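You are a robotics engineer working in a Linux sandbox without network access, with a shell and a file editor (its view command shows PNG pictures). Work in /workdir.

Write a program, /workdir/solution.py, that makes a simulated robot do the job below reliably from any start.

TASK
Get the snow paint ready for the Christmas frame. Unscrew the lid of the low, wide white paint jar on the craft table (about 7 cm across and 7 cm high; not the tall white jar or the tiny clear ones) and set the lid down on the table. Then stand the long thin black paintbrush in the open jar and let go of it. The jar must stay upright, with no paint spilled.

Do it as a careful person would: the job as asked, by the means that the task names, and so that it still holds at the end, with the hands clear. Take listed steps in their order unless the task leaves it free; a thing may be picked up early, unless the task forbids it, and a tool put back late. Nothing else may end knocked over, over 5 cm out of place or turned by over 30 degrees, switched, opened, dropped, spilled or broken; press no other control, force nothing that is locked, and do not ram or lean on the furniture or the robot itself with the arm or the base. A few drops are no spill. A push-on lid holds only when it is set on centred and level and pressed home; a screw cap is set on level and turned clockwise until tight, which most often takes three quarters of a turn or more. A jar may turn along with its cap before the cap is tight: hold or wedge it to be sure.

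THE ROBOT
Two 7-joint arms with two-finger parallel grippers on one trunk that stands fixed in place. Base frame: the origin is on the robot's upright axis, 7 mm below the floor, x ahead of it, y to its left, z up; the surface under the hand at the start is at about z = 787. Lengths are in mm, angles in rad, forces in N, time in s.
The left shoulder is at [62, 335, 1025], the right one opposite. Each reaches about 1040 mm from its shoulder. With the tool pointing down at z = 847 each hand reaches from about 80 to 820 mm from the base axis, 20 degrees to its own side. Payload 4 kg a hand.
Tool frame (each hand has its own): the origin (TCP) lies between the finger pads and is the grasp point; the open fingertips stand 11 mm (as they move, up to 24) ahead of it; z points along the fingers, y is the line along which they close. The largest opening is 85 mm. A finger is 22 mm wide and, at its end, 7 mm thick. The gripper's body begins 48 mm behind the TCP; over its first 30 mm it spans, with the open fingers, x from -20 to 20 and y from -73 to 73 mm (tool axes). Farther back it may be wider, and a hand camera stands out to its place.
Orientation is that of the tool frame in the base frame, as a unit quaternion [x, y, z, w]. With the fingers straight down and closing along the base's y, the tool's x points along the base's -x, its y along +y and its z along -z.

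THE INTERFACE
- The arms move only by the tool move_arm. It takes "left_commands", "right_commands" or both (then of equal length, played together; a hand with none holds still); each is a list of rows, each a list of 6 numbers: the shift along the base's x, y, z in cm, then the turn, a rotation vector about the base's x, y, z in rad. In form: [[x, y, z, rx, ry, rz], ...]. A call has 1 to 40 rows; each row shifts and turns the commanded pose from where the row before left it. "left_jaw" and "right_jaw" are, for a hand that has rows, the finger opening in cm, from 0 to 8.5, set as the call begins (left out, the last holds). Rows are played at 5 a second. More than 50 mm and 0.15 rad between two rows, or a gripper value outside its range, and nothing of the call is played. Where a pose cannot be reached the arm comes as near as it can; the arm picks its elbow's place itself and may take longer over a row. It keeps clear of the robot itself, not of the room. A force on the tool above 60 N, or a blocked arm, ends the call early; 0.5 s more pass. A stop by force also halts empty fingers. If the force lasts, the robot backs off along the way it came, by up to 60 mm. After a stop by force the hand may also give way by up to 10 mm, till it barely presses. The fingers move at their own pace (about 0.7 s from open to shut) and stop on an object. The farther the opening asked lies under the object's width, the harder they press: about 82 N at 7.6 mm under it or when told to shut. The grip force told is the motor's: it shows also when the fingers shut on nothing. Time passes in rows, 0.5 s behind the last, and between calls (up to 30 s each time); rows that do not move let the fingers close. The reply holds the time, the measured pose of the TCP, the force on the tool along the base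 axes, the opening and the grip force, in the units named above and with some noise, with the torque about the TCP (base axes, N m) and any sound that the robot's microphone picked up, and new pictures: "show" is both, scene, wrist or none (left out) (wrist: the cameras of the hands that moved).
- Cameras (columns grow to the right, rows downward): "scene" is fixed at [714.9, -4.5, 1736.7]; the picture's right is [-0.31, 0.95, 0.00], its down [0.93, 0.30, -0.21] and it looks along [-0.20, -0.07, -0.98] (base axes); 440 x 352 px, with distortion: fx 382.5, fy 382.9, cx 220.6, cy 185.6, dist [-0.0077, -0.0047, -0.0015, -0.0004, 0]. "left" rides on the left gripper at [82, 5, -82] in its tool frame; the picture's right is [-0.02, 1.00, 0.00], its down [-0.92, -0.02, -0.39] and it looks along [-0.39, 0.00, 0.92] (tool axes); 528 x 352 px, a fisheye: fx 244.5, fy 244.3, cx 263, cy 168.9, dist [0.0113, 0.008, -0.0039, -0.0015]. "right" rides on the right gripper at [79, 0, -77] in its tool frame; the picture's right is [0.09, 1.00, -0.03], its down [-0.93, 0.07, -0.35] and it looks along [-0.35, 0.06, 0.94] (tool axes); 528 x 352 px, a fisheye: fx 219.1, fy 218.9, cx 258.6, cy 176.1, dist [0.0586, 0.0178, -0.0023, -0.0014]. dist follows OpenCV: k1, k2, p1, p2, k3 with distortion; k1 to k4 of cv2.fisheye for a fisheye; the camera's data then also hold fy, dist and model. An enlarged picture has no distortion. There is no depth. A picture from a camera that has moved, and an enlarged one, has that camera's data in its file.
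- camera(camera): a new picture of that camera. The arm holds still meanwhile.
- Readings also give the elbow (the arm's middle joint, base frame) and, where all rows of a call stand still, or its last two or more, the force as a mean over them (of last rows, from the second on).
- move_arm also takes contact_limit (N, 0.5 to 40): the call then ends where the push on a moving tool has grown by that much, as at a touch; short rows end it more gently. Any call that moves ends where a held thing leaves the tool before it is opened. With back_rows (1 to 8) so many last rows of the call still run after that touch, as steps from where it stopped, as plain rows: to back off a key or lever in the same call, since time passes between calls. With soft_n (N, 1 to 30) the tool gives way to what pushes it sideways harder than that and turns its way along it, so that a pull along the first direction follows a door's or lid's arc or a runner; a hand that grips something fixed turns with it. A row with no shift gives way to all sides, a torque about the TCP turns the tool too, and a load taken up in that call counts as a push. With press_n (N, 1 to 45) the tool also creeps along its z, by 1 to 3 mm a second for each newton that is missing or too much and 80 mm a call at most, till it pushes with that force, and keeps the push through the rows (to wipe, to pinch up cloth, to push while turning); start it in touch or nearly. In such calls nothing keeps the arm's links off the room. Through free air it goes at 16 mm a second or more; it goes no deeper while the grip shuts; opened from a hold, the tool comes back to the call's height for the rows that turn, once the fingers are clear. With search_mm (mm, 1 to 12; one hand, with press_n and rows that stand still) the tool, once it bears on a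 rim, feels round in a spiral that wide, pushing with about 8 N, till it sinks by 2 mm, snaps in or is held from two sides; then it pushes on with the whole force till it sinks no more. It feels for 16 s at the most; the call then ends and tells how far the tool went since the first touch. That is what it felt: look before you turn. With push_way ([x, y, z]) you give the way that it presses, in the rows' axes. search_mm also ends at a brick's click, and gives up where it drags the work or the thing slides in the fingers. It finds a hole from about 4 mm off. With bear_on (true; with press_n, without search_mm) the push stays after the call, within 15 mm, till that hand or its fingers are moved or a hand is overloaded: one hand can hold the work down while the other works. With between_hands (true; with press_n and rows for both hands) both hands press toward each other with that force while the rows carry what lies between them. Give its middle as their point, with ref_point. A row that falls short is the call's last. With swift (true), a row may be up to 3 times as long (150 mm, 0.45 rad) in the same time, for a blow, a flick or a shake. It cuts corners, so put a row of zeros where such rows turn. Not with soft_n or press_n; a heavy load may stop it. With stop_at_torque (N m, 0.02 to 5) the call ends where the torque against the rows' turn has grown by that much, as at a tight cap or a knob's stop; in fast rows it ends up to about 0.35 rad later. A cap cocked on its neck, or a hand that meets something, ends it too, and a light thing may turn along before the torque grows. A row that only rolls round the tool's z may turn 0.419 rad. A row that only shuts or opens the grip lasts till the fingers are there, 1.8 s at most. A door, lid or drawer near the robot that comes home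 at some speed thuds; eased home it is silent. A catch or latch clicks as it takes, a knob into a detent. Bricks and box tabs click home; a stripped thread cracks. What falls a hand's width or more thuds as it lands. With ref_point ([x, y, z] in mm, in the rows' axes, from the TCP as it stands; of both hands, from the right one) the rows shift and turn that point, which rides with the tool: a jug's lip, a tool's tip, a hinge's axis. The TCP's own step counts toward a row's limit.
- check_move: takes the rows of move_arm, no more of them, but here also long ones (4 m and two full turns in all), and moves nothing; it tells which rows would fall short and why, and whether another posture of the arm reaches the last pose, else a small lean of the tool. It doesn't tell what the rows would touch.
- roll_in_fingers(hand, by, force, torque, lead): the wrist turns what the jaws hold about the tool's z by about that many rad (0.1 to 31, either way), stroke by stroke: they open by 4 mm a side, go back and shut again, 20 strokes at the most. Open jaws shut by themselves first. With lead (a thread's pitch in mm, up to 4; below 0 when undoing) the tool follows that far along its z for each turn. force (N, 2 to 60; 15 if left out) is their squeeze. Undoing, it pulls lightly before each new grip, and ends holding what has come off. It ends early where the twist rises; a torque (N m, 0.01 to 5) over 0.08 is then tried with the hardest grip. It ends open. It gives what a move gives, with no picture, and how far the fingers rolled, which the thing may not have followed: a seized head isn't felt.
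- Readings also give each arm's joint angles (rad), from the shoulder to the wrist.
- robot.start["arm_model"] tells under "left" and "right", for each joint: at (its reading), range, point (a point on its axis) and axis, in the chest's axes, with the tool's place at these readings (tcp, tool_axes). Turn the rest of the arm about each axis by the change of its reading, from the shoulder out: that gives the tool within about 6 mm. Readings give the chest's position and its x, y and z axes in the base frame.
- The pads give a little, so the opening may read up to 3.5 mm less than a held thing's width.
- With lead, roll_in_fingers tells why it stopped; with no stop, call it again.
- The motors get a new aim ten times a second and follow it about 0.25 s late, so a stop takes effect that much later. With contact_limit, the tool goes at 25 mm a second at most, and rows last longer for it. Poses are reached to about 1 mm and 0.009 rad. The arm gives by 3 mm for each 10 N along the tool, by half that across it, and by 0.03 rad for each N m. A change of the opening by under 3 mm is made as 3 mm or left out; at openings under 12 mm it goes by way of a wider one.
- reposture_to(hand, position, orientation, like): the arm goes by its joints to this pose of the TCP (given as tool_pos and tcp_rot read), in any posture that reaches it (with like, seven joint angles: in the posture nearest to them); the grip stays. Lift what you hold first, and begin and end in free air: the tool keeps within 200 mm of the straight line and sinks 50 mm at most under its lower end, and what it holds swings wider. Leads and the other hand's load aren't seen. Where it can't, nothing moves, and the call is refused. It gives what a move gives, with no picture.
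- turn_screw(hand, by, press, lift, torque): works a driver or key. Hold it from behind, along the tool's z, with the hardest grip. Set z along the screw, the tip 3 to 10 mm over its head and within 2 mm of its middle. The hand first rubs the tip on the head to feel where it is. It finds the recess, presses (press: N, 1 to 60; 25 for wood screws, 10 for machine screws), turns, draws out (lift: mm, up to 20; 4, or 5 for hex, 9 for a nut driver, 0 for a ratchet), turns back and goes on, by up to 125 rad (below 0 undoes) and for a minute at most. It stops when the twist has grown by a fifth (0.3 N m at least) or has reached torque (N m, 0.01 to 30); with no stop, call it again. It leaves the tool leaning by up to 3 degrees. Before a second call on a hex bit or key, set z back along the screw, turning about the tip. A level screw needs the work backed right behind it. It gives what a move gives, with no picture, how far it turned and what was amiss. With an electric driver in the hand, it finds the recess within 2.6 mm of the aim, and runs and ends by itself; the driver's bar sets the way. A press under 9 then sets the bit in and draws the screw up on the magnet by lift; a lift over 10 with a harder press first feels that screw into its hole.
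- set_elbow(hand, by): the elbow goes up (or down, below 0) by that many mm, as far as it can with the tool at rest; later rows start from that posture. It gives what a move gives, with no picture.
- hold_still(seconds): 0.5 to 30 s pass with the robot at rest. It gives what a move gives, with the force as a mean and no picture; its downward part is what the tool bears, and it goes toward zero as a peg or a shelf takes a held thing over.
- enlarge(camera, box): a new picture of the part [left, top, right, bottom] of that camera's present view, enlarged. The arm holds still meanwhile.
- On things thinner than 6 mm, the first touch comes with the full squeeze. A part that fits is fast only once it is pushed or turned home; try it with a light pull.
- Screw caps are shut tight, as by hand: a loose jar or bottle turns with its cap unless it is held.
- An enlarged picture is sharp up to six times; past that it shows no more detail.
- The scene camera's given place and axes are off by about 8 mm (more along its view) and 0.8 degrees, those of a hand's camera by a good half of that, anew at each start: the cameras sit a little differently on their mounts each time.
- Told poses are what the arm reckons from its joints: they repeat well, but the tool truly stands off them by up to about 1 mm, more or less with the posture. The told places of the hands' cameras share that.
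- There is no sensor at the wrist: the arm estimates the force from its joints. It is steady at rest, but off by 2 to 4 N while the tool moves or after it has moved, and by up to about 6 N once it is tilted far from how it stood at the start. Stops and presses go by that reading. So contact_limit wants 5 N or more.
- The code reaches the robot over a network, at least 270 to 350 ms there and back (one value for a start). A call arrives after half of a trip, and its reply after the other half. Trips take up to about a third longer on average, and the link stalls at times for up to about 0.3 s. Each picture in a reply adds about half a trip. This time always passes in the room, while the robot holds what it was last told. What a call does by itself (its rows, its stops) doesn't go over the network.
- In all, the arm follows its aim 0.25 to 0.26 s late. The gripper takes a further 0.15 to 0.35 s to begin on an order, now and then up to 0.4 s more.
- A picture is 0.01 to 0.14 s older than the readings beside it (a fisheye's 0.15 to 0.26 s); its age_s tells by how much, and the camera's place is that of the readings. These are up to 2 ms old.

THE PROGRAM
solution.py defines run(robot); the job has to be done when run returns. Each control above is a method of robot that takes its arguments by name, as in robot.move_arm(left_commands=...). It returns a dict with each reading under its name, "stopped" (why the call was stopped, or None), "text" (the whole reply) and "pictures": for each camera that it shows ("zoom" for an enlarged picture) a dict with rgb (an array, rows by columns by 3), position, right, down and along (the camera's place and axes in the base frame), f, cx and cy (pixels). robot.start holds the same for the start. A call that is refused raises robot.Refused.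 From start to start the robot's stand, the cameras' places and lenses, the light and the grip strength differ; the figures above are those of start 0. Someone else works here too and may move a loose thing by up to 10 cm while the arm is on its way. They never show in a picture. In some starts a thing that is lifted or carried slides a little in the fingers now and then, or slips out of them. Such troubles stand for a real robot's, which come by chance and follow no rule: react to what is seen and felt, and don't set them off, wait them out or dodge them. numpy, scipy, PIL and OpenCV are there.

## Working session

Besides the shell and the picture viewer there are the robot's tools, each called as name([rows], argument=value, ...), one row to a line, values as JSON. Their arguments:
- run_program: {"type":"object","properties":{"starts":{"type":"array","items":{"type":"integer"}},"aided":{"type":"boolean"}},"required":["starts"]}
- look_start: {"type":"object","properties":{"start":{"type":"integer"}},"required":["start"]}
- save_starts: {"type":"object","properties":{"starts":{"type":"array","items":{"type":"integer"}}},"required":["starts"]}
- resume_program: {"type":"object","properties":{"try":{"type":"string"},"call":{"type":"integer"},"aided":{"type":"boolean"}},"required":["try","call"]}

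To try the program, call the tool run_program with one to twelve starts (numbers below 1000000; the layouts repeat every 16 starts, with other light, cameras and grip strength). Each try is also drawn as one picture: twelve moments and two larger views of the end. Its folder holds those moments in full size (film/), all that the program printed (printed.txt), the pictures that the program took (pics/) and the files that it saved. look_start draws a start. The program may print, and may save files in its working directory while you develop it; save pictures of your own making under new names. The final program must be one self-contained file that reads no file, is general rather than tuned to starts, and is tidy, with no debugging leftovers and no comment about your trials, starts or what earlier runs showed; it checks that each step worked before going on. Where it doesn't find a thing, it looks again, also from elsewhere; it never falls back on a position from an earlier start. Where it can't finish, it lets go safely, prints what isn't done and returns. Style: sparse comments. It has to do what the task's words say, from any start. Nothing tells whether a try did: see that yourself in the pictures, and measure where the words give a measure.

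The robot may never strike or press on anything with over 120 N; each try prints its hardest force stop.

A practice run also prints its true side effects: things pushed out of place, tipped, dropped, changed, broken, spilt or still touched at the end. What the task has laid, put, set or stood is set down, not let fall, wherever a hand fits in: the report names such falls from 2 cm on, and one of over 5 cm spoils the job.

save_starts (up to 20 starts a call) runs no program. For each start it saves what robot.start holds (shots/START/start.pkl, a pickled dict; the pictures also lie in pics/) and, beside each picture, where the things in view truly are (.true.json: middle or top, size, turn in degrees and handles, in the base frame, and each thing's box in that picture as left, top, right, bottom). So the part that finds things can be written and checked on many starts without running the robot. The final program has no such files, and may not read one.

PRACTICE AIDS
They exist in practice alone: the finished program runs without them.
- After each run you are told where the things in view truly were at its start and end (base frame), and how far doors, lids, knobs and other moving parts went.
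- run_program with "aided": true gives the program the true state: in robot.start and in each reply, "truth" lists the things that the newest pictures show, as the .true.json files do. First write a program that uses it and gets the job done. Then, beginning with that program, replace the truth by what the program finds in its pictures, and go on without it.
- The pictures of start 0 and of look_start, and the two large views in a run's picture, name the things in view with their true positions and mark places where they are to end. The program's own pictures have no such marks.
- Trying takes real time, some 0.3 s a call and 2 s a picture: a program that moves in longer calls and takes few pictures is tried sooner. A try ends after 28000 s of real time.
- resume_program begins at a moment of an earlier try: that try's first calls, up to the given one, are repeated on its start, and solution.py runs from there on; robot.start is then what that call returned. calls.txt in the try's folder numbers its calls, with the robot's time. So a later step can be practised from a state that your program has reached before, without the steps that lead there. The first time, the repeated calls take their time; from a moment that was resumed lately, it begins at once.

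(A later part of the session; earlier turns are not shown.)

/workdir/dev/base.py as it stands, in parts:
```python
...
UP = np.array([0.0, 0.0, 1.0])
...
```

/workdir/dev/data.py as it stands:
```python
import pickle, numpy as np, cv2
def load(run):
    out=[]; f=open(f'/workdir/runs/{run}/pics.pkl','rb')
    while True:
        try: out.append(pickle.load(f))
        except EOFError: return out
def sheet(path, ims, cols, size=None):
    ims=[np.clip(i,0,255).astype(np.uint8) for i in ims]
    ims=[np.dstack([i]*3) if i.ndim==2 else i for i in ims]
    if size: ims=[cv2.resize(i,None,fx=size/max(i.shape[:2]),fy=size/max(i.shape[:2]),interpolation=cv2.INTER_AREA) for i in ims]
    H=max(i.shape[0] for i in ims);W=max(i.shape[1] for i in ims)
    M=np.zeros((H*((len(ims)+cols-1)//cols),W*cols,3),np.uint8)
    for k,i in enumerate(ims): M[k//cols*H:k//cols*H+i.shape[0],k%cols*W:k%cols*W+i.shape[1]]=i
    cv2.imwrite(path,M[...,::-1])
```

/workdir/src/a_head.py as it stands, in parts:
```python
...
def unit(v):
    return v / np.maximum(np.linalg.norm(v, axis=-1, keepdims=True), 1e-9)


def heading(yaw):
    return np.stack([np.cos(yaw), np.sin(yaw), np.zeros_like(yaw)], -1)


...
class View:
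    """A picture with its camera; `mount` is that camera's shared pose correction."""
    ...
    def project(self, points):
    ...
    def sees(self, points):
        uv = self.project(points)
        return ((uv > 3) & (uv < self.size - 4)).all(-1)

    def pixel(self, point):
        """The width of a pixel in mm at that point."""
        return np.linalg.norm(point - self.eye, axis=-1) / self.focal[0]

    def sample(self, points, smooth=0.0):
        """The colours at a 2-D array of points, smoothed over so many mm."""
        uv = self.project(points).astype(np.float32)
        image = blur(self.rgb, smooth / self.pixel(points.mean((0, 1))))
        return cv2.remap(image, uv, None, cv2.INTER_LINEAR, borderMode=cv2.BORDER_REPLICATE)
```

```bash
cd /workdir && python3 -c "
import sys; sys.path.insert(0,'dev')
from data import *
L=load('013_start3')
sheet('v/a.png',[L[k]['pic']['rgb'] for k in (0,1,2,4,6,9,10,11,13,14,15,16)],4,420)
sheet('v/b.png',[L[k]['pic']['rgb'] for k in (22,24,26,28,30,33,34,35,38,40,42,47)],4,420)
for n,o in L[0]['truth'].items(): print(n,o['centre'],o.get('size'),o.get('yaw'))
"; cat runs/013_start3/trace.txt | cut -c1-200 | head -60
```

```text
snow paint jar [601.0, -104.0, 813.0] [68.0, 66.0, 57.0] -113.0
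fine paintbrush [795.0, 68.0, 788.0] [180.0, 6.0, 6.0] 17.0
snow paint jar lid [601.0, -104.0, 843.0] [65.0, 64.0, 16.0] -113.0
soft dusting brush [592.0, -293.0, 790.0] [170.0, 23.0, 11.0] -49.0
flat paintbrush [679.0, -264.0, 789.0] [190.0, 14.0, 9.0] -81.0
small sorting dish [764.0, -190.0, 798.0] [80.0, 78.0, 27.0] -111.0
sponge [775.0, -370.0, 801.0] None None
paste spatula [815.0, 9.0, 792.0] [248.0, 28.0, 15.0] -152.0
clear wrapper [734.0, 95.0, 790.0] None None
0 start t=0.0
      TRUTH snow paint jar [601.0, -104.0, 813.0] -113.0 0 [785.0, 842.0]
      TRUTH fine paintbrush [795.0, 68.0, 788.0] 17.0 9 [784.0, 791.0]
      TRUTH snow paint jar lid [601.0, -104.0, 843.0] -113.0 0 [835.0, 851.0]
1 camera t=0.0 {'camera': 'scene'}
2 enlarge t=0.0 {'camera': 'scene','box': [124,139,247,261]}
3 camera t=0.0 {'camera': 'scene'}
4 enlarge t=0.0 {'camera': 'scene','box': [177,248,265,335]}
5 enlarge t=0.0 {'camera': 'scene','box': [0,140,220,352]}
6 enlarge t=0.0 {'camera': 'scene','box': [220,140,440,352]}
7 reposture_to t=15.5 R [601.3,-103.7,955.1] F[0.9,0.7,0.2] Mz0.08 o85.2 g0.1 q[0.3,0.8,-0.3,1.1,0.2,1.3,-1.5]
8 camera t=15.5 {'camera': 'right'}
9 reposture_to t=27.9 L [511.6,16.3,894.6] F[-0.6,0.8,0.4] Mz-0.12 o85.2 g0.0 q[0.7,0.9,0.6,2.4,0.7,-1.6,-0.3]
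10 camera t=27.9 {'camera': 'left'}
11 enlarge t=27.9 {'camera': 'left','box': [192,96,315,218]}
12 camera t=27.9 {'camera': 'right'}
13 enlarge t=27.9 {'camera': 'right','box': [172,76,322,225]}
14 move_arm t=31.7 L [547.8,-32.1,830.0] F[-1.1,1.1,0.5] Mz-0.01 o85.2 g0.0 q[0.7,1.1,0.5,2.2,0.5,-1.6,-0.3]
15 camera t=31.7 {'camera': 'left'}
16 move_arm t=36.6 L [597.5,-98.6,815.7] F[-1.9,0.5,0.0] Mz0.01 o85.2 g0.1 q[0.8,1.1,0.5,1.9,0.4,-1.3,-0.4]
17 camera t=36.6 {'camera': 'left'}
18 move_arm t=38.6 L [597.5,-98.7,815.7] F[-1.8,0.5,-0.1] Mz-0.01 o70.4 g0.1 q[0.8,1.1,0.5,1.9,0.4,-1.3,-0.4]
19 move_arm t=40.2 L [597.5,-98.5,815.8] F[-1.8,0.1,0.0] Mz0.01 o67.7 g41.5 q[0.8,1.1,0.5,1.9,0.4,-1.3,-0.4]
20 move_arm t=42.3 R [601.2,-104.1,900.1] F[1.9,1.0,-0.7] Mz0.22 o85.2 g0.1 q[0.3,0.8,-0.1,1.2,0.1,1.2,-2.1]
21 camera t=42.3 {'camera': 'right'}
22 move_arm t=45.5 R [600.8,-104.0,855.9] F[0.8,1.7,0.3] Mz0.11 o78.0 g0.1 q[0.3,0.8,-0.1,1.2,0.1,1.1,-2.1]
23 move_arm t=49.1 R [601.1,-104.0,857.2] F[0.3,0.4,1.6] Mz0.06 o64.8 g41.7 q[0.2,0.9,-0.5,1.2,0.4,1.1,-0.9]
      TRUTH snow paint jar lid [601.0, -104.0, 844.0] -33.0 0 [836.0, 852.0]
24 camera t=49.1 {'camera': 'left'}
25 move_arm t=52.1 R [600.6,-103.8,857.0] F[1.1,1.3,0.4] Mz0.17 o76.5 g0.1 q[0.7,0.9,0.5,1.3,-0.4,1.1,-1.7]
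26 move_arm t=55.8 R [601.4,-104.2,858.0] F[2.3,1.9,-0.6] Mz0.05 o64.8 g42.0 q[0.5,0.8,0.2,1.2,-0.2,1.1,-0.5]
      TRUTH snow paint jar lid [601.0, -104.0, 845.0] 47.0 0 [837.0, 853.0]
27 camera t=55.8 {'camera': 'left'}
28 move_arm t=58.9 R [600.9,-103.8,857.5] F[1.4,1.0,0.5] Mz0.01 o75.6 g0.1 q[0.8,1.0,1.0,1.3,-0.8,1.3,-1.5]
29 move_arm t=62.6 R [601.0,-104.3,859.0] F[0.6,1.7,0.4] Mz0.0 o65.2 g42.0 q[0.7,0.9,0.7,1.2,-0.5,1.2,-0.3]
      TRUTH snow paint jar lid [601.0, -104.0, 846.0] 128.0 0 [838.0, 854.0]
30 camera t=62.6 {'camera': 'left'}
31 move_arm t=66.0 R [600.9,-103.3,858.8] F[0.3,0.7,0.1] Mz0.27 o76.0 g0.0 q[0.8,1.0,1.0,1.3,-0.8,1.3,-1.5]
32 move_arm t=69.7 R [601.1,-104.1,860.2] F[-0.2,-1.6,-0.4] Mz0.23 o65.2 g42.5 q[0.7,0.9,0.7,1.2,-0.6,1.2,-0.3]
      TRUTH snow paint jar lid [601.0, -104.0, 847.0] -152.0 0 [839.0, 855.0]
33 camera t=69.7 {'camera': 'left'}
34 move_arm t=72.0 L [597.7,-99.2,819.2] F[-4.0,0.8,5.0] Mz0.08 o67.7 g41.8 q[0.8,1.1,0.5,2.0,0.4,-1.3,-0.4] R [600.9,-104.6,863.6] F[1.2,-1.9,-6.9] Mz0.04 o65.2 g41.7 q[0.7,0.9,0.7,1.2,-0.5,1.2,-0.3]
      TRUTH snow paint jar [601.0, -104.0, 816.0] -113.0 0 [788.0, 845.0]
      TRUTH snow paint jar lid [601.0, -104.0, 850.0] -152.0 0 [842.0, 858.0]
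35 move_arm t=73.2 R [600.8,-103.7,860.2] F[-0.1,-0.6,-1.5] Mz0.27 o65.2 g41.8 q[0.7,0.9,0.7,1.2,-0.5,1.2,-0.3]
      TRUTH snow paint jar [601.0, -103.0, 813.0] -113.0 0 [785.0, 842.0]
      TRUTH snow paint jar lid [601.0, -103.0, 847.0] -152.0 0 [839.0, 855.0]
36 move_arm t=76.2 R [601.0,-103.7,860.0] F[0.6,0.5,-0.8] Mz-0.04 o76.0 g0.0 q[0.8,1.0,1.0,1.2,-0.8,1.3,-1.5]
37 move_arm t=79.8 R [600.8,-103.8,861.1] F[0.7,0.2,0.4] Mz0.13 o64.8 g42.0 q[0.7,0.9,0.7,1.2,-0.5,1.2,-0.3]
      TRUTH snow paint jar lid [601.0, -103.0, 847.0] -71.0 0 [839.0, 855.0]
38 camera t=79.8 {'camera': 'left'}
39 move_arm t=82.1 L [597.3,-98.5,815.8] F[-2.3,-0.4,1.5] Mz0.15 o67.7 g42.1 q[0.8,1.1,0.5,1.9,0.4,-1.3,-0.4] R [601.0,-104.4,866.8] F[1.1,0.7,-1.6] Mz-0.01 o64.8 g42.0 q[0.7,0.9,0.7,1.2,-0.5,1.2,-0.3
      TRUTH snow paint jar lid [602.0, -104.0, 853.0] -72.0 0 [845.0, 861.0]
40 move_arm t=83.3 R [600.5,-103.4,880.2] F[1.3,0.2,-1.3] Mz0.09 o64.8 g42.0 q[0.7,0.9,0.7,1.2,-0.5,1.2,-0.3]
      TRUTH snow paint jar lid [601.0, -103.0, 866.0] -72.0 0 [858.0, 874.0]
41 camera t=83.3 {'camera': 'left'}
42 camera t=83.3 {'camera': 'right'}
43 move_arm t=86.2 R [530.2,-195.6,880.4] F[1.1,2.7,-0.6] Mz0.19 o64.8 g42.2 q[0.7,0.7,0.7,1.6,-0.5,1.0,-0.1]
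      TRUTH snow paint jar lid [531.0, -195.0, 866.0] -72.0 0 [858.0, 874.0]
44 move_arm t=87.8 R [530.5,-194.0,819.5] F[0.1,0.6,0.5] Mz0.17 o64.8 g42.2 q[0.7,0.8,0.6,1.7,-0.6,0.9,-0.0]
```

View /workdir/v/a.png

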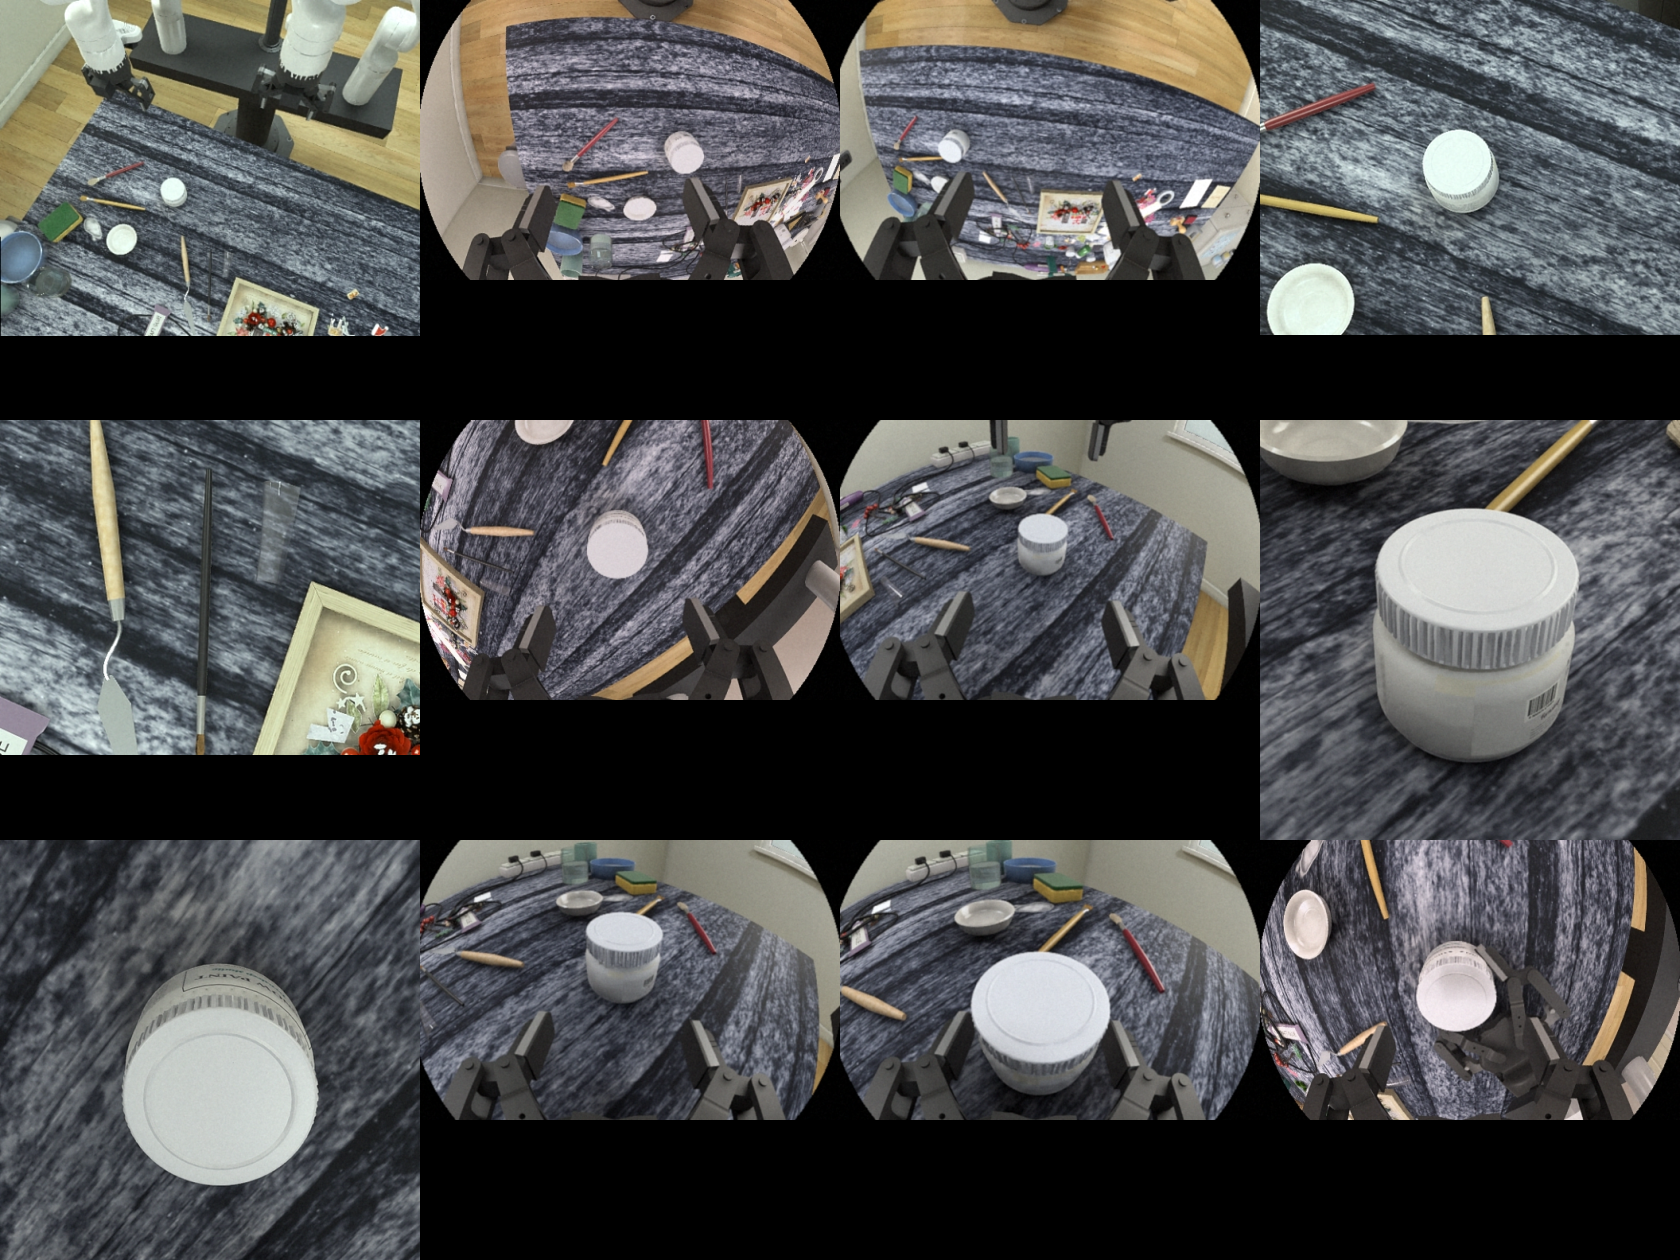

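View /workdir/v/b.png

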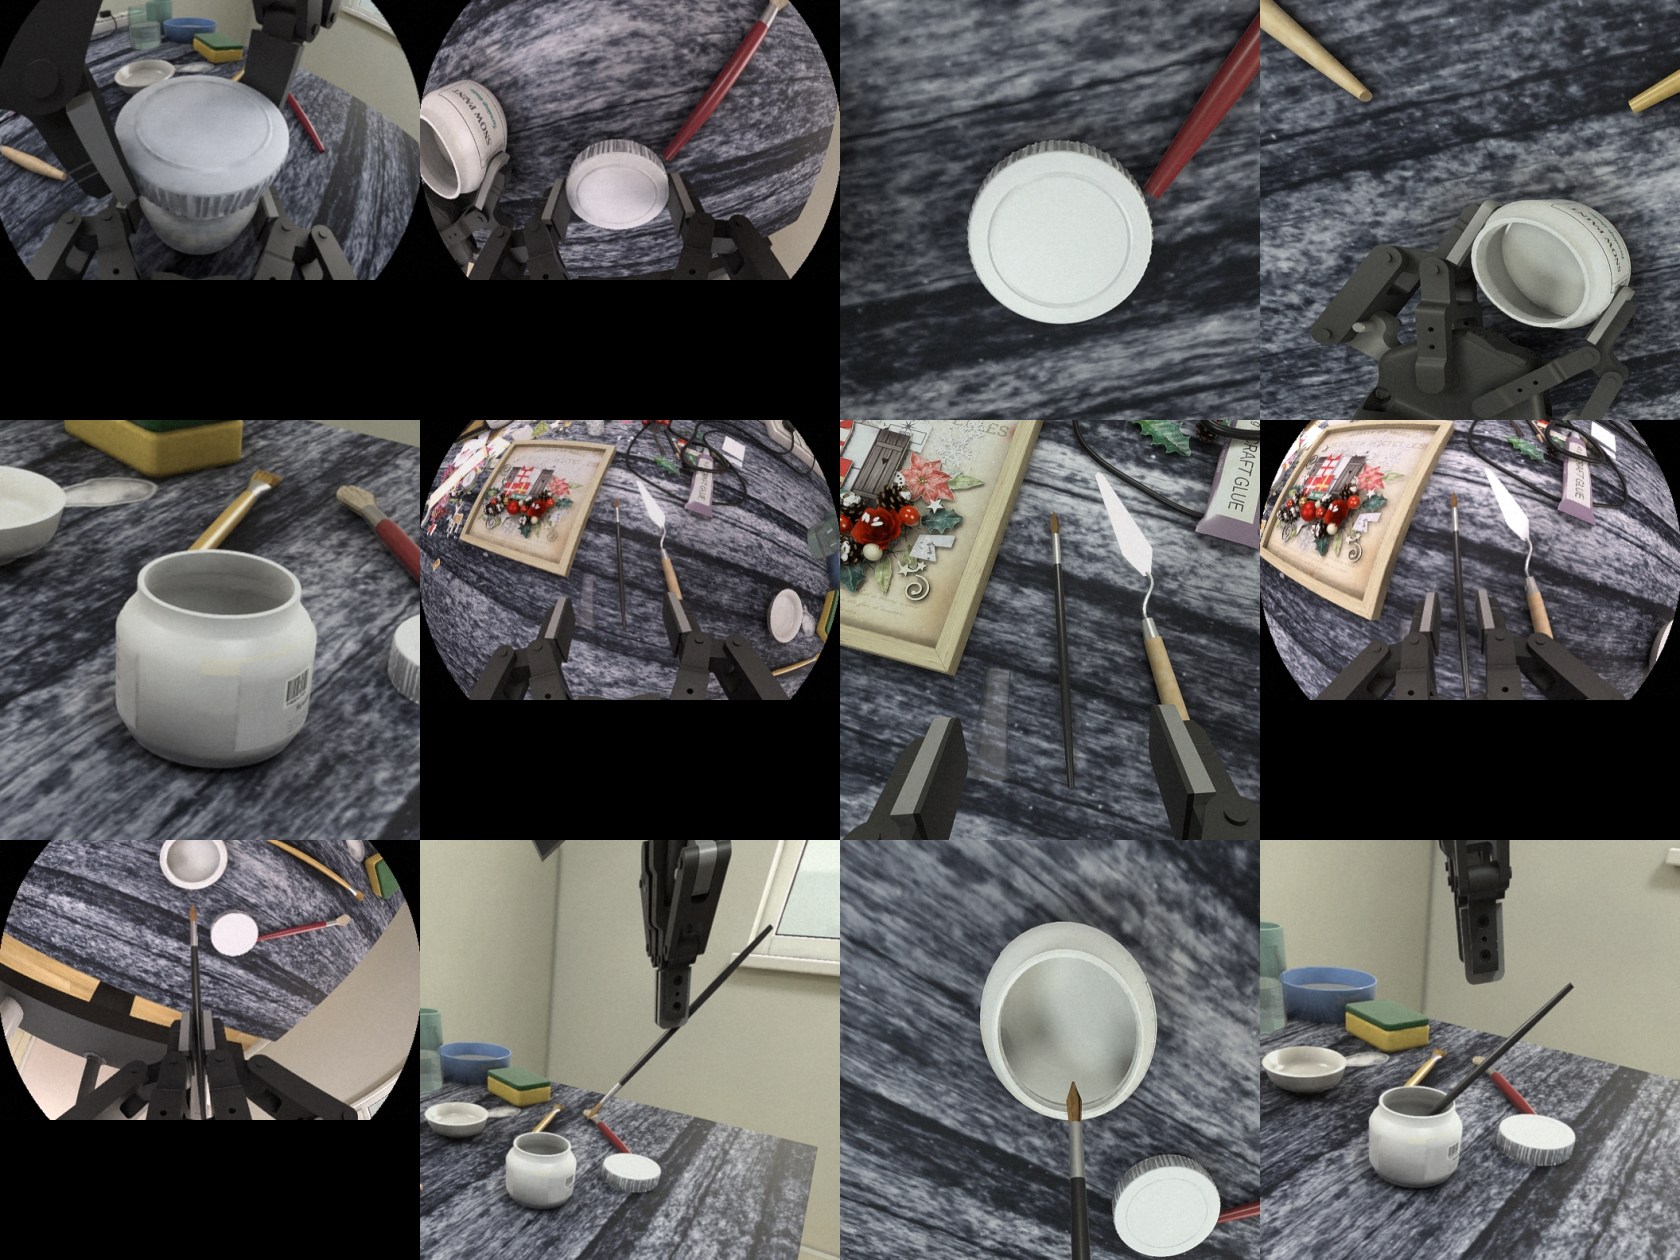

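```bash
cd /workdir && python3 -c "
import json,glob
for s in range(20):
    T={}
    for f in glob.glob(f'shots/{s}/pics/*.true.json'):
        for o in json.load(open(f))['things']: T[o['name']]=o
    print(s,[T[n].get('size') for n in ('snow paint jar','snow paint jar lid','fine paintbrush','small sorting dish') if n in T], len(T))
print(list(T))
"
cat > src/c_round.py <<'EOF'

def turned(*corners):
    """Radius and height samples of a solid of revolution, from its (height, radius) corners."""
    heights, radii = np.array(corners, float).T
    levels = np.union1d(heights, np.arange(0, heights[-1], 2.0))
    return np.interp(levels, heights, radii), levels


BODY = (0, 29.5), (4, 33.5), (42, 33.5), (49, 27.5)
SHUT_JAR = turned(*BODY, (50.9, 27.5), (51, 32.3), (66, 32.3), (67, 31.3))
OPEN_JAR = turned(*BODY, (57, 27.5))
LID = turned((0, 32.3), (15, 32.3), (16, 31.3))


@dataclass
class Round:
    foot: np.ndarray
    scale: float = 1.0
    score: float = 0.0


def clearance(eye, points, shape, foot, scale):
    """How far the sight lines through the points pass outside the shape."""
    radii, levels = shape
    rays = (points - eye)[..., None, :]
    crossings = eye + rays * ((foot[2] + scale * levels - eye[2]) / rays[..., 2])[..., None]
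    return (gap(crossings, foot) - scale * radii).min(-1)


def outline(view, shape, foot, scale, window):
    """Along spokes round the expected shape: the sharpest fall in brightness and its contrast."""
    middle = foot + UP * shape[1][-1] * scale / 2
    sight = unit(middle - view.eye)
    across = unit(np.cross(sight, view.told_axes[1]))
    spokes = heading(np.linspace(0, 2 * np.pi, 72, endpoint=False)) @ [across, np.cross(sight, across), sight]
    points = middle + spokes[:, None] * np.arange(10, 70, 0.4)[:, None]
    soft = max(0.5, 0.4 * view.pixel(middle))
    grey = view.sample(points, soft).min(-1)
    near = np.abs(clearance(view.eye, points, shape, foot, scale)) < window + view.pixel(middle)
    spoke, edge = np.arange(len(spokes)), (-np.gradient(grey, axis=1) * near).argmax(1)
    inner, outer = (grey[spoke, np.clip(edge + side * int(6 * soft), 0, grey.shape[1] - 1)] for side in (-1, 1))
    found = points[spoke, edge]
    return found, np.clip(2.5 * np.log((inner + 10) / (outer + 10)), 0, 1) * view.sees(found)


def fit_round(views, shape, guess, table, spread=(1.5, 0.03)):
    """Fit a white shape to its outlines; `spread` is the doubt in its foot's height and in its scale."""
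    x = np.r_[guess.foot[:2], table, guess.scale]
    noise = [0.4 + 0.4 * view.pixel(guess.foot) for view in views]

    def misses(y, edges):
        return np.array([clearance(view.eye, points, shape, y[:3], y[3]) / n
                         for view, (points, _), n in zip(views, edges, noise)])

    for window in (14, 10, 6, 4, 2.5):
        edges = [outline(view, shape, x[:3], x[3], window) for view in views]
        weight = np.array([contrast for _, contrast in edges]) / (1 + (misses(x, edges) / window) ** 2) / 4
        x = least_squares(lambda y: np.r_[(misses(y, edges) * weight).ravel(), (y[2:] - [table, guess.scale]) / spread],
                          x, x_scale=[1, 1, 1, 0.02], max_nfev=5).x
    edges = [outline(view, shape, x[:3], x[3], 6) for view in views]
    agreed = np.array([contrast for _, contrast in edges]) * (np.abs(misses(x, edges)) < 2.5)
    return Round(x[:3], x[3], agreed.mean())

EOF
cat > dev/lib.py <<'EOF'
import sys,time,pickle,glob; sys.path.insert(0,'/workdir/dev')
from data import *
for _f in sorted(glob.glob('/workdir/src/*.py')): exec(compile(open(_f).read(),_f,'exec'))
np.set_printoptions(precision=2,suppress=True,linewidth=200)
CAL=pickle.load(open('/workdir/dev/cal.pkl','rb'))
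def case(s):
    L=load(f'013_start{s}'); M,z=CAL[s]
    return L,[View(e['pic'],e['cam'],M[e['cam']]) for e in L],z
def dots(im,uv,col,r=1):
    for p in uv.reshape(-1,2):
        if abs(p).max()<5000: cv2.circle(im,(int(p[0]*16),int(p[1]*16)),r*16,col,-1,cv2.LINE_AA,4)
    return im
EOF
cat > dev/t_round.py <<'EOF'
from lib import *
ims=[]
for s in range(1,13):
    L,V,z=case(s); out=[]
    for ks,shape,name in (((11,13),SHUT_JAR,'snow paint jar'),((10,12),SHUT_JAR,'snow paint jar'),((4,),SHUT_JAR,'snow paint jar'),((30,42),OPEN_JAR,'snow paint jar'),((26,),LID,'snow paint jar lid')):
        o=L[ks[0]]['truth'][name]; T=np.r_[o['centre'][:2],o['foot_top_z'][0]]
        t=time.time(); f=fit_round([V[k] for k in ks],shape,Round(T+[7,-6,0]),z)
        out.append(f'{np.round(f.foot-T,1)} {f.scale:.3f} {f.score:.2f}')
        if s in(3,9) and ks!=(10,12):
            for k in ks:
                p,c=outline(V[k],shape,f.foot,f.scale,4); m=clearance(V[k].eye,p,shape,f.foot,f.scale)
                im=L[k]['pic']['rgb'].copy(); dots(im,V[k].project(p[abs(m)<=.8]),(0,255,0),2);dots(im,V[k].project(p[m>.8]),(255,0,0),2);dots(im,V[k].project(p[m<-.8]),(0,100,255),2); ims.append(im)
    print(s,' | '.join(out),round(time.time()-t,2))
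sheet('/workdir/v/a.png',ims,4,420)
EOF
cd dev && python3 t_round.py
```

```text
0 [[68.0, 66.0, 57.0], [65.0, 64.0, 16.0], [180.0, 6.0, 6.0]] 5
1 [[68.0, 66.0, 57.0], [65.0, 64.0, 16.0], [180.0, 6.0, 6.0]] 6
2 [[68.0, 66.0, 57.0], [65.0, 64.0, 16.0], [180.0, 6.0, 6.0], [82.0, 80.0, 26.0]] 9
3 [[68.0, 66.0, 57.0], [65.0, 64.0, 16.0], [180.0, 6.0, 6.0], [80.0, 78.0, 27.0]] 9
4 [[68.0, 66.0, 57.0], [65.0, 64.0, 16.0], [180.0, 6.0, 6.0]] 6
5 [[68.0, 66.0, 57.0], [65.0, 64.0, 16.0], [180.0, 6.0, 6.0]] 6
6 [[68.0, 66.0, 57.0], [65.0, 64.0, 16.0], [180.0, 6.0, 6.0]] 7
7 [[68.0, 66.0, 57.0], [65.0, 64.0, 16.0], [180.0, 6.0, 6.0], [90.0, 87.0, 25.0]] 8
8 [[68.0, 66.0, 57.0], [65.0, 64.0, 16.0], [180.0, 6.0, 6.0]] 5
9 [[68.0, 66.0, 57.0], [65.0, 64.0, 16.0], [180.0, 6.0, 6.0]] 6
10 [[68.0, 66.0, 57.0], [65.0, 64.0, 16.0], [180.0, 6.0, 6.0]] 6
11 [[68.0, 66.0, 57.0], [65.0, 64.0, 16.0], [180.0, 6.0, 6.0]] 6
12 [[68.0, 66.0, 57.0], [65.0, 64.0, 16.0], [180.0, 6.0, 6.0]] 5
13 [[68.0, 66.0, 57.0], [65.0, 64.0, 16.0], [180.0, 6.0, 6.0]] 3
14 [[68.0, 66.0, 57.0], [65.0, 64.0, 16.0], [180.0, 6.0, 6.0]] 5
15 [[68.0, 66.0, 57.0], [65.0, 64.0, 16.0], [180.0, 6.0, 6.0], [80.0, 78.0, 26.0]] 8
16 [[68.0, 66.0, 57.0], [65.0, 64.0, 16.0], [180.0, 6.0, 6.0], [87.0, 85.0, 24.0]] 8
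17 [[68.0, 66.0, 57.0], [65.0, 64.0, 16.0], [180.0, 6.0, 6.0]] 11
18 [[68.0, 66.0, 57.0], [65.0, 64.0, 16.0], [180.0, 6.0, 6.0]] 8
19 [[68.0, 66.0, 57.0], [65.0, 64.0, 16.0], [180.0, 6.0, 6.0]] 6
['snow paint jar', 'fine paintbrush', 'snow paint jar lid', 'clear wrapper', 'soft dusting brush', 'paste spatula']
1 [-1.   1.   0.8] 0.987 0.84 | [-0.2  0.9  0.8] 0.992 0.89 | [0.2 1.1 0.6] 0.995 1.00 | [-0.6 -0.6  1.2] 0.994 0.73 | [-2.  -0.4  0.4] 0.984 0.81 0.06
2 [-0.7  0.2 -0.1] 0.990 0.82 | [ 0.3 -0.4  0.7] 0.993 0.91 | [-0.1  0.3 -0.1] 0.991 1.00 | [-0.5 -0.7  0.4] 0.994 0.71 | [-0.5 -0.4 -0.2] 0.990 0.81 0.06
3 [-0.6 -0.2 -1.1] 0.988 0.80 | [ 0.2 -0.7 -0.9] 0.992 0.87 | [ 0.3  0.1 -1.3] 0.992 0.96 | [ 0.5 -1.2 -0.8] 0.995 0.74 | [-1.8 -0.  -1.5] 0.972 0.75 0.07
4 [-1.3 -0.4 -0.3] 0.987 0.82 | [-0.6 -0.6 -0.3] 0.995 0.83 | [-0.8 -0.5 -0.8] 0.993 0.99 | [-0.1 -1.1 -0.3] 0.994 0.72 | [-1.7 -0.5 -1. ] 0.978 0.82 0.06
5 [-0.4  1.4 -0.8] 0.988 0.78 | [ 0.4  1.1 -0.9] 0.996 0.87 | [ 0.8  2.1 -1.2] 1.003 0.99 | [-0.4  1.  -1.1] 1.000 0.80 | [-0.8  1.6 -1.3] 0.991 0.85 0.06
6 [-0.1 -1.2 -0.7] 0.986 0.76 | [ 0.8 -1.4 -0.4] 0.991 0.87 | [ 1.3 -0.5 -0.9] 0.999 0.99 | [ 0.9 -1.   0.7] 1.004 0.68 | [-0.1 -0.9 -1. ] 0.988 0.81 0.06
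7 [-1.5  0.7  1.4] 0.986 0.82 | [-0.6  0.3  1.6] 0.991 0.86 | [0.6 0.  0.9] 1.002 1.00 | [-0.1 -1.3  1.6] 0.996 0.75 | [-0.7 -0.1  0.7] 0.987 0.82 0.06
8 [-1.1  0.3  0.2] 0.989 0.81 | [-0.2 -0.   0.4] 0.994 0.85 | [-0.8 -0.3  0.1] 0.989 0.98 | [ 0.1 -1.2  0.2] 0.995 0.73 | [-2.7 -0.8 -0.2] 0.974 0.82 0.06
9 [-0.2 -0.1  0.5] 0.985 0.73 | [ 0.8 -0.5  0.6] 0.991 0.86 | [0.8 0.2 0.1] 0.993 0.99 | [-0.1 -0.9  1. ] 0.996 0.80 | [-1.7 -0.4 -0.1] 0.974 0.72 0.07
10 [-0.6 -0.2  0.4] 0.989 0.85 | [ 0.2 -0.4  0.6] 0.995 0.85 | [ 0.7 -1.2  0.2] 1.013 1.00 | [-0.4 -1.6  0.3] 0.994 0.71 | [-2.4  0.  -0.1] 0.974 0.78 0.06
11 [ 0.  -0.1  0.3] 0.991 0.86 | [ 1.  -0.5  0.8] 0.995 0.90 | [ 0.9  0.2 -0.2] 0.990 1.00 | [ 0.2 -0.4 -0.4] 0.996 0.79 | [-1.5 -0.1 -0.4] 0.977 0.83 0.06
12 [-1.7  0.9  1.8] 0.984 0.80 | [-0.8  0.5  2. ] 0.990 0.89 | [-0.   1.3  1.4] 0.999 1.00 | [ 0.2 -0.6  1.2] 0.990 0.78 | [-2.6 -0.8  1.2] 0.977 0.83 0.06
```

View /workdir/v/a.png

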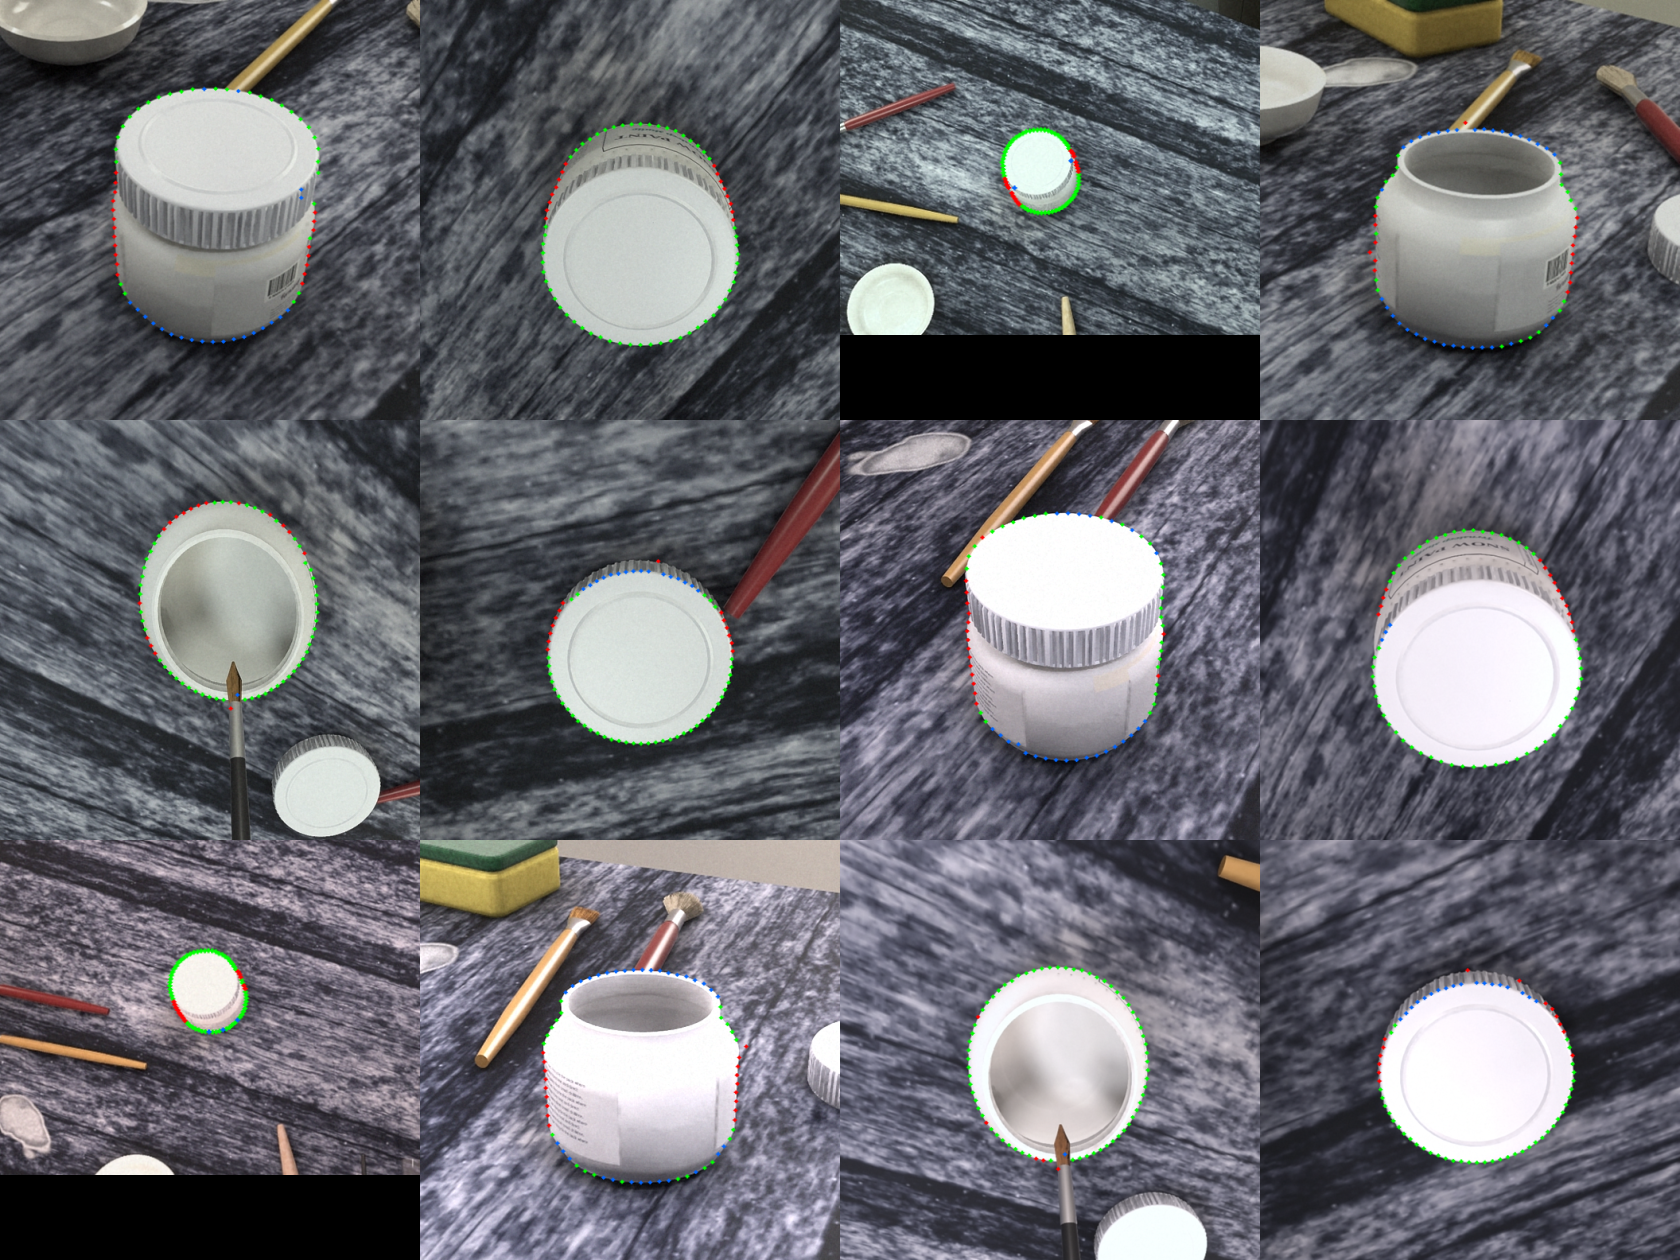

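```bash
cd /workdir && python3 - <<'EOF'
import pickle,numpy as np
np.set_printoptions(precision=1,suppress=True,linewidth=200)
C=pickle.load(open('dev/cal.pkl','rb'))
for n in ('scene','left','right'):
    A=np.array([C[s][0][n] for s in C]); A[:,3:]*=1000
    print(n,A.mean(0),A.std(0))
EOF
sed -i 's|spread = np.concatenate(\[np.repeat.*|spread = np.concatenate([MOUNT_DOUBT * (1 if n == "scene" else 0.6) for n in names])|' src/b_calib.py
sed -i '1s|^|\nMOUNT_DOUBT = np.array([5, 5, 12, 0.008, 0.008, 0.008])\n|' src/b_calib.py; head -5 src/b_calib.py; python3 dev/t_cal.py
cat > dev/t_prof.py <<'EOF'
from lib import *
D=[]
for s in range(1,13):
    L,V,z=case(s)
    for ks,shape,op in (((11,13,14),SHUT_JAR,0),((30,42),OPEN_JAR,1)):
        o=L[ks[0]]['truth']['snow paint jar']; T=np.r_[o['centre'][:2],o['foot_top_z'][0]]
        f=fit_round([V[k] for k in ks],shape,Round(T),z)
        D.append((op,f.foot,[(V[k].eye,)+outline(V[k],shape,f.foot,f.scale,4) for k in ks]))
def shapes(p):
    body=((0,p[0]),(2,p[1]),(6,p[2]),(p[3],p[2]),(p[3]+3,p[4]),(p[5],p[6]))
    return turned(*body,(50.9,p[6]),(51,p[7]),(p[8]-1,p[7]),(p[8],p[7]-1)),turned(*body,(p[9],p[6]))
def res(p):
    S=shapes(p); return np.r_[np.concatenate([clearance(e,pt,S[op],foot+p[10+3*i:13+3*i],1)*c for i,(op,foot,E) in enumerate(D) for e,pt,c in E]),p[10:]*0.5]
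r=least_squares(res,np.r_[28,31.5,33.7,41,32.5,49,27.5,32.3,67,57,np.zeros(3*len(D))],loss='cauchy',f_scale=0.5,max_nfev=25)
print(r.x[:10],r.x[10:].reshape(-1,3).mean(0),np.median(abs(r.fun)))
EOF
cd dev && python3 t_prof.py
```

```text
scene [-2.3 -1.6  0.6  4.  -3.9 -0.7] [ 7.1  2.6 10.5  6.   8.2  5.7]
left [ 0.   0.1 -1.   5.7 -1.9  0.2] [2.9 2.  6.1 3.5 4.9 7.3]
right [-0.3 -0.8  0.7  0.7 -0.5  0.6] [1.4 2.2 7.4 5.3 5.3 7.9]

MOUNT_DOUBT = np.array([5, 5, 12, 0.008, 0.008, 0.008])
def grain_matches(views, centre, reach):
    """Match patches of the table's grain between the views' top-down projections."""
    cell, half = 2.0, 14
1 [-0.3  2.3  0.3  0.2] 539 1271 2388 3.6 L [-1.   5.1  1.1] [ 1.9 -3.  -2.8] [-0.1 -0.1  0. ] R [-2.3 -0.3  2.3] [ 3.3 -1.3 -2.1] [ 0.7 -0.2  0.3]
2 [5.3 3.3 0.2 0.2] 548 1365 2611 3.4 L [ 2.8 -1.8 -5.3] [-3.1  2.1 -1.4] [ 0.   0.6 -0.1] R [ 2.4 -0.8  8.8] [-0.4 -0.2 -1.3] [ 0.2 -0.2 -0. ]
3 [-14.7  -2.5  -1.2  -1. ] 551 1392 2793 3.3 L [0.1 1.1 6.8] [-0.4  2.3 -0.1] [0.2 0.5 0.3] R [ 1.4 -3.6 -1.3] [-2.5  1.2  0.1] [-0.1 -0.1  0.3]
4 [-18.7   2.7  -0.6  -0.4] 484 1313 2712 3.3 L [ 0.9 -1.6 -4.8] [-1.5  2.9  2.6] [-0.   0.8  0.5] R [-1.1 -3.2 -0.1] [1.6 2.  1.7] [0.1 0.1 0.5]
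5 [ 2.3  0.4  0.1 -0.9] 579 1387 2626 3.5 L [ 6.1  1.7 -3.3] [-3.3 -2.   5.8] [ 0.  -0.8 -0.5] R [ 0.4  0.9 -9.8] [ 1.6 -0.8  4.5] [-0.2  0.9 -0.5]
6 [ 0.3 -2.5 -1.4 -0.6] 549 1276 2478 3.5 L [-1.6  0.6  1.8] [ 3.5  1.6 -2.7] [0.3 0.4 0.2] R [ 1.2 -1.3 -2.3] [-1.1 -0.4 -2.3] [-0.2 -0.3  0.5]
7 [ 3.3 -3.   1.5  1.2] 480 1293 2596 3.3 L [-1.9 -1.2 -9.7] [3.1 3.  1.2] [ 0.1  0.4 -0.2] R [ 0.2 -2.4  9.7] [0.1 1.8 1.8] [ 0.2 -0.1 -0.1]
8 [15.  -1.4  0.2  0.1] 424 1165 2386 3.4 L [-3.8 -0.3 -5.3] [ 2.4  0.1 -1.9] [ 0.2 -0.1 -0.4] R [-0.3 -1.5  1.2] [0.4 1.9 0.1] [ 0.1  0.1 -0.2]
9 [ 8.7  1.4 -0.7 -0.2] 528 1258 2511 3.5 L [-5.1 -1.3  0. ] [ 3.6  2.  -1.5] [ 0.6  0.1 -0.3] R [ 0.  -3.8  4.2] [ 2.9  1.5 -1.3] [-0.3 -0.2 -0.2]
10 [ 9.7  9.5 -0.4 -0.3] 440 1138 2317 3.2 L [ 0.8 -0.8 12.4] [-2.   1.3 -7.4] [0.  0.6 0.3] R [-2.3  0.2  9.9] [ 2.9 -0.4 -6.7] [ 0.2 -0.2  0.5]
11 [ 9.3 -1.7  1.9  0.2] 544 1297 2365 3.6 L [-0.1  1.6 -8.3] [-2.  -2.3  5.2] [-0.2 -0.9 -1.2] R [-1.4  2.8  1.8] [ 1.2 -0.9  6.2] [ 0.3  0.9 -1.1]
12 [-1.7 -0.9  1.6  1.8] 564 1351 2513 3.7 L [ 3.  -2.7  2.8] [-2.3  1.3  5.1] [ 0.4  0.1 -0.4] R [ -1.2   3.3 -16.5] [-0.1 -1.   7.1] [ 0.3 -0.5 -0.1]
[31.07 18.01 34.25 38.16 31.93 47.75 27.11 31.98 61.04 53.46] [-0.16  0.16  3.3 ] 0.22626012834570197
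```

```bash
cd /workdir && cat > dev/t_prof.py <<'EOF'
from lib import *
D=[]
for s in range(1,13):
    L,V,z=case(s)
    for ks,shape,op in (((11,13,14),SHUT_JAR,0),((30,42),OPEN_JAR,1)):
        o=L[ks[0]]['truth']['snow paint jar']; T=np.r_[o['centre'][:2],o['foot_top_z'][0]]
        f=fit_round([V[k] for k in ks],shape,Round(T),z)
        D.append((op,np.r_[f.foot[:2],z],[(V[k].eye,)+outline(V[k],shape,f.foot,f.scale,4) for k in ks]))
def shapes(p):
    body=((0,p[0]),(p[1],p[2]),(p[3],p[2]),(p[5],p[6]))
    return turned(*body,(50.9,p[6]),(51,p[7]),(p[8]-1,p[7]),(p[8],p[7]-1)),turned(*body,(p[9],p[6]))
def res(p):
    S=shapes(p); return np.r_[np.concatenate([clearance(e,pt,S[op],foot+p[10+3*i:13+3*i],1)*c for i,(op,foot,E) in enumerate(D) for e,pt,c in E]),np.repeat(p[10:]*np.tile([.02,.02,.3],len(D)),60)]
r=least_squares(res,np.r_[28,5.1,34.1,41,32.5,49,27.5,32.3,66.7,57,np.zeros(3*len(D))],loss='cauchy',f_scale=0.5,max_nfev=25)
print(r.x[:10],r.x[10:].reshape(-1,3).mean(0),np.median(abs(r.fun)))
EOF
cd dev && python3 t_prof.py
```

```text
[   27.56    11.41    34.31    40.65 14963.72    50.13    27.11    32.02    66.21    56.04] [-0.16  0.16  0.06] 0.05930348747423407
```

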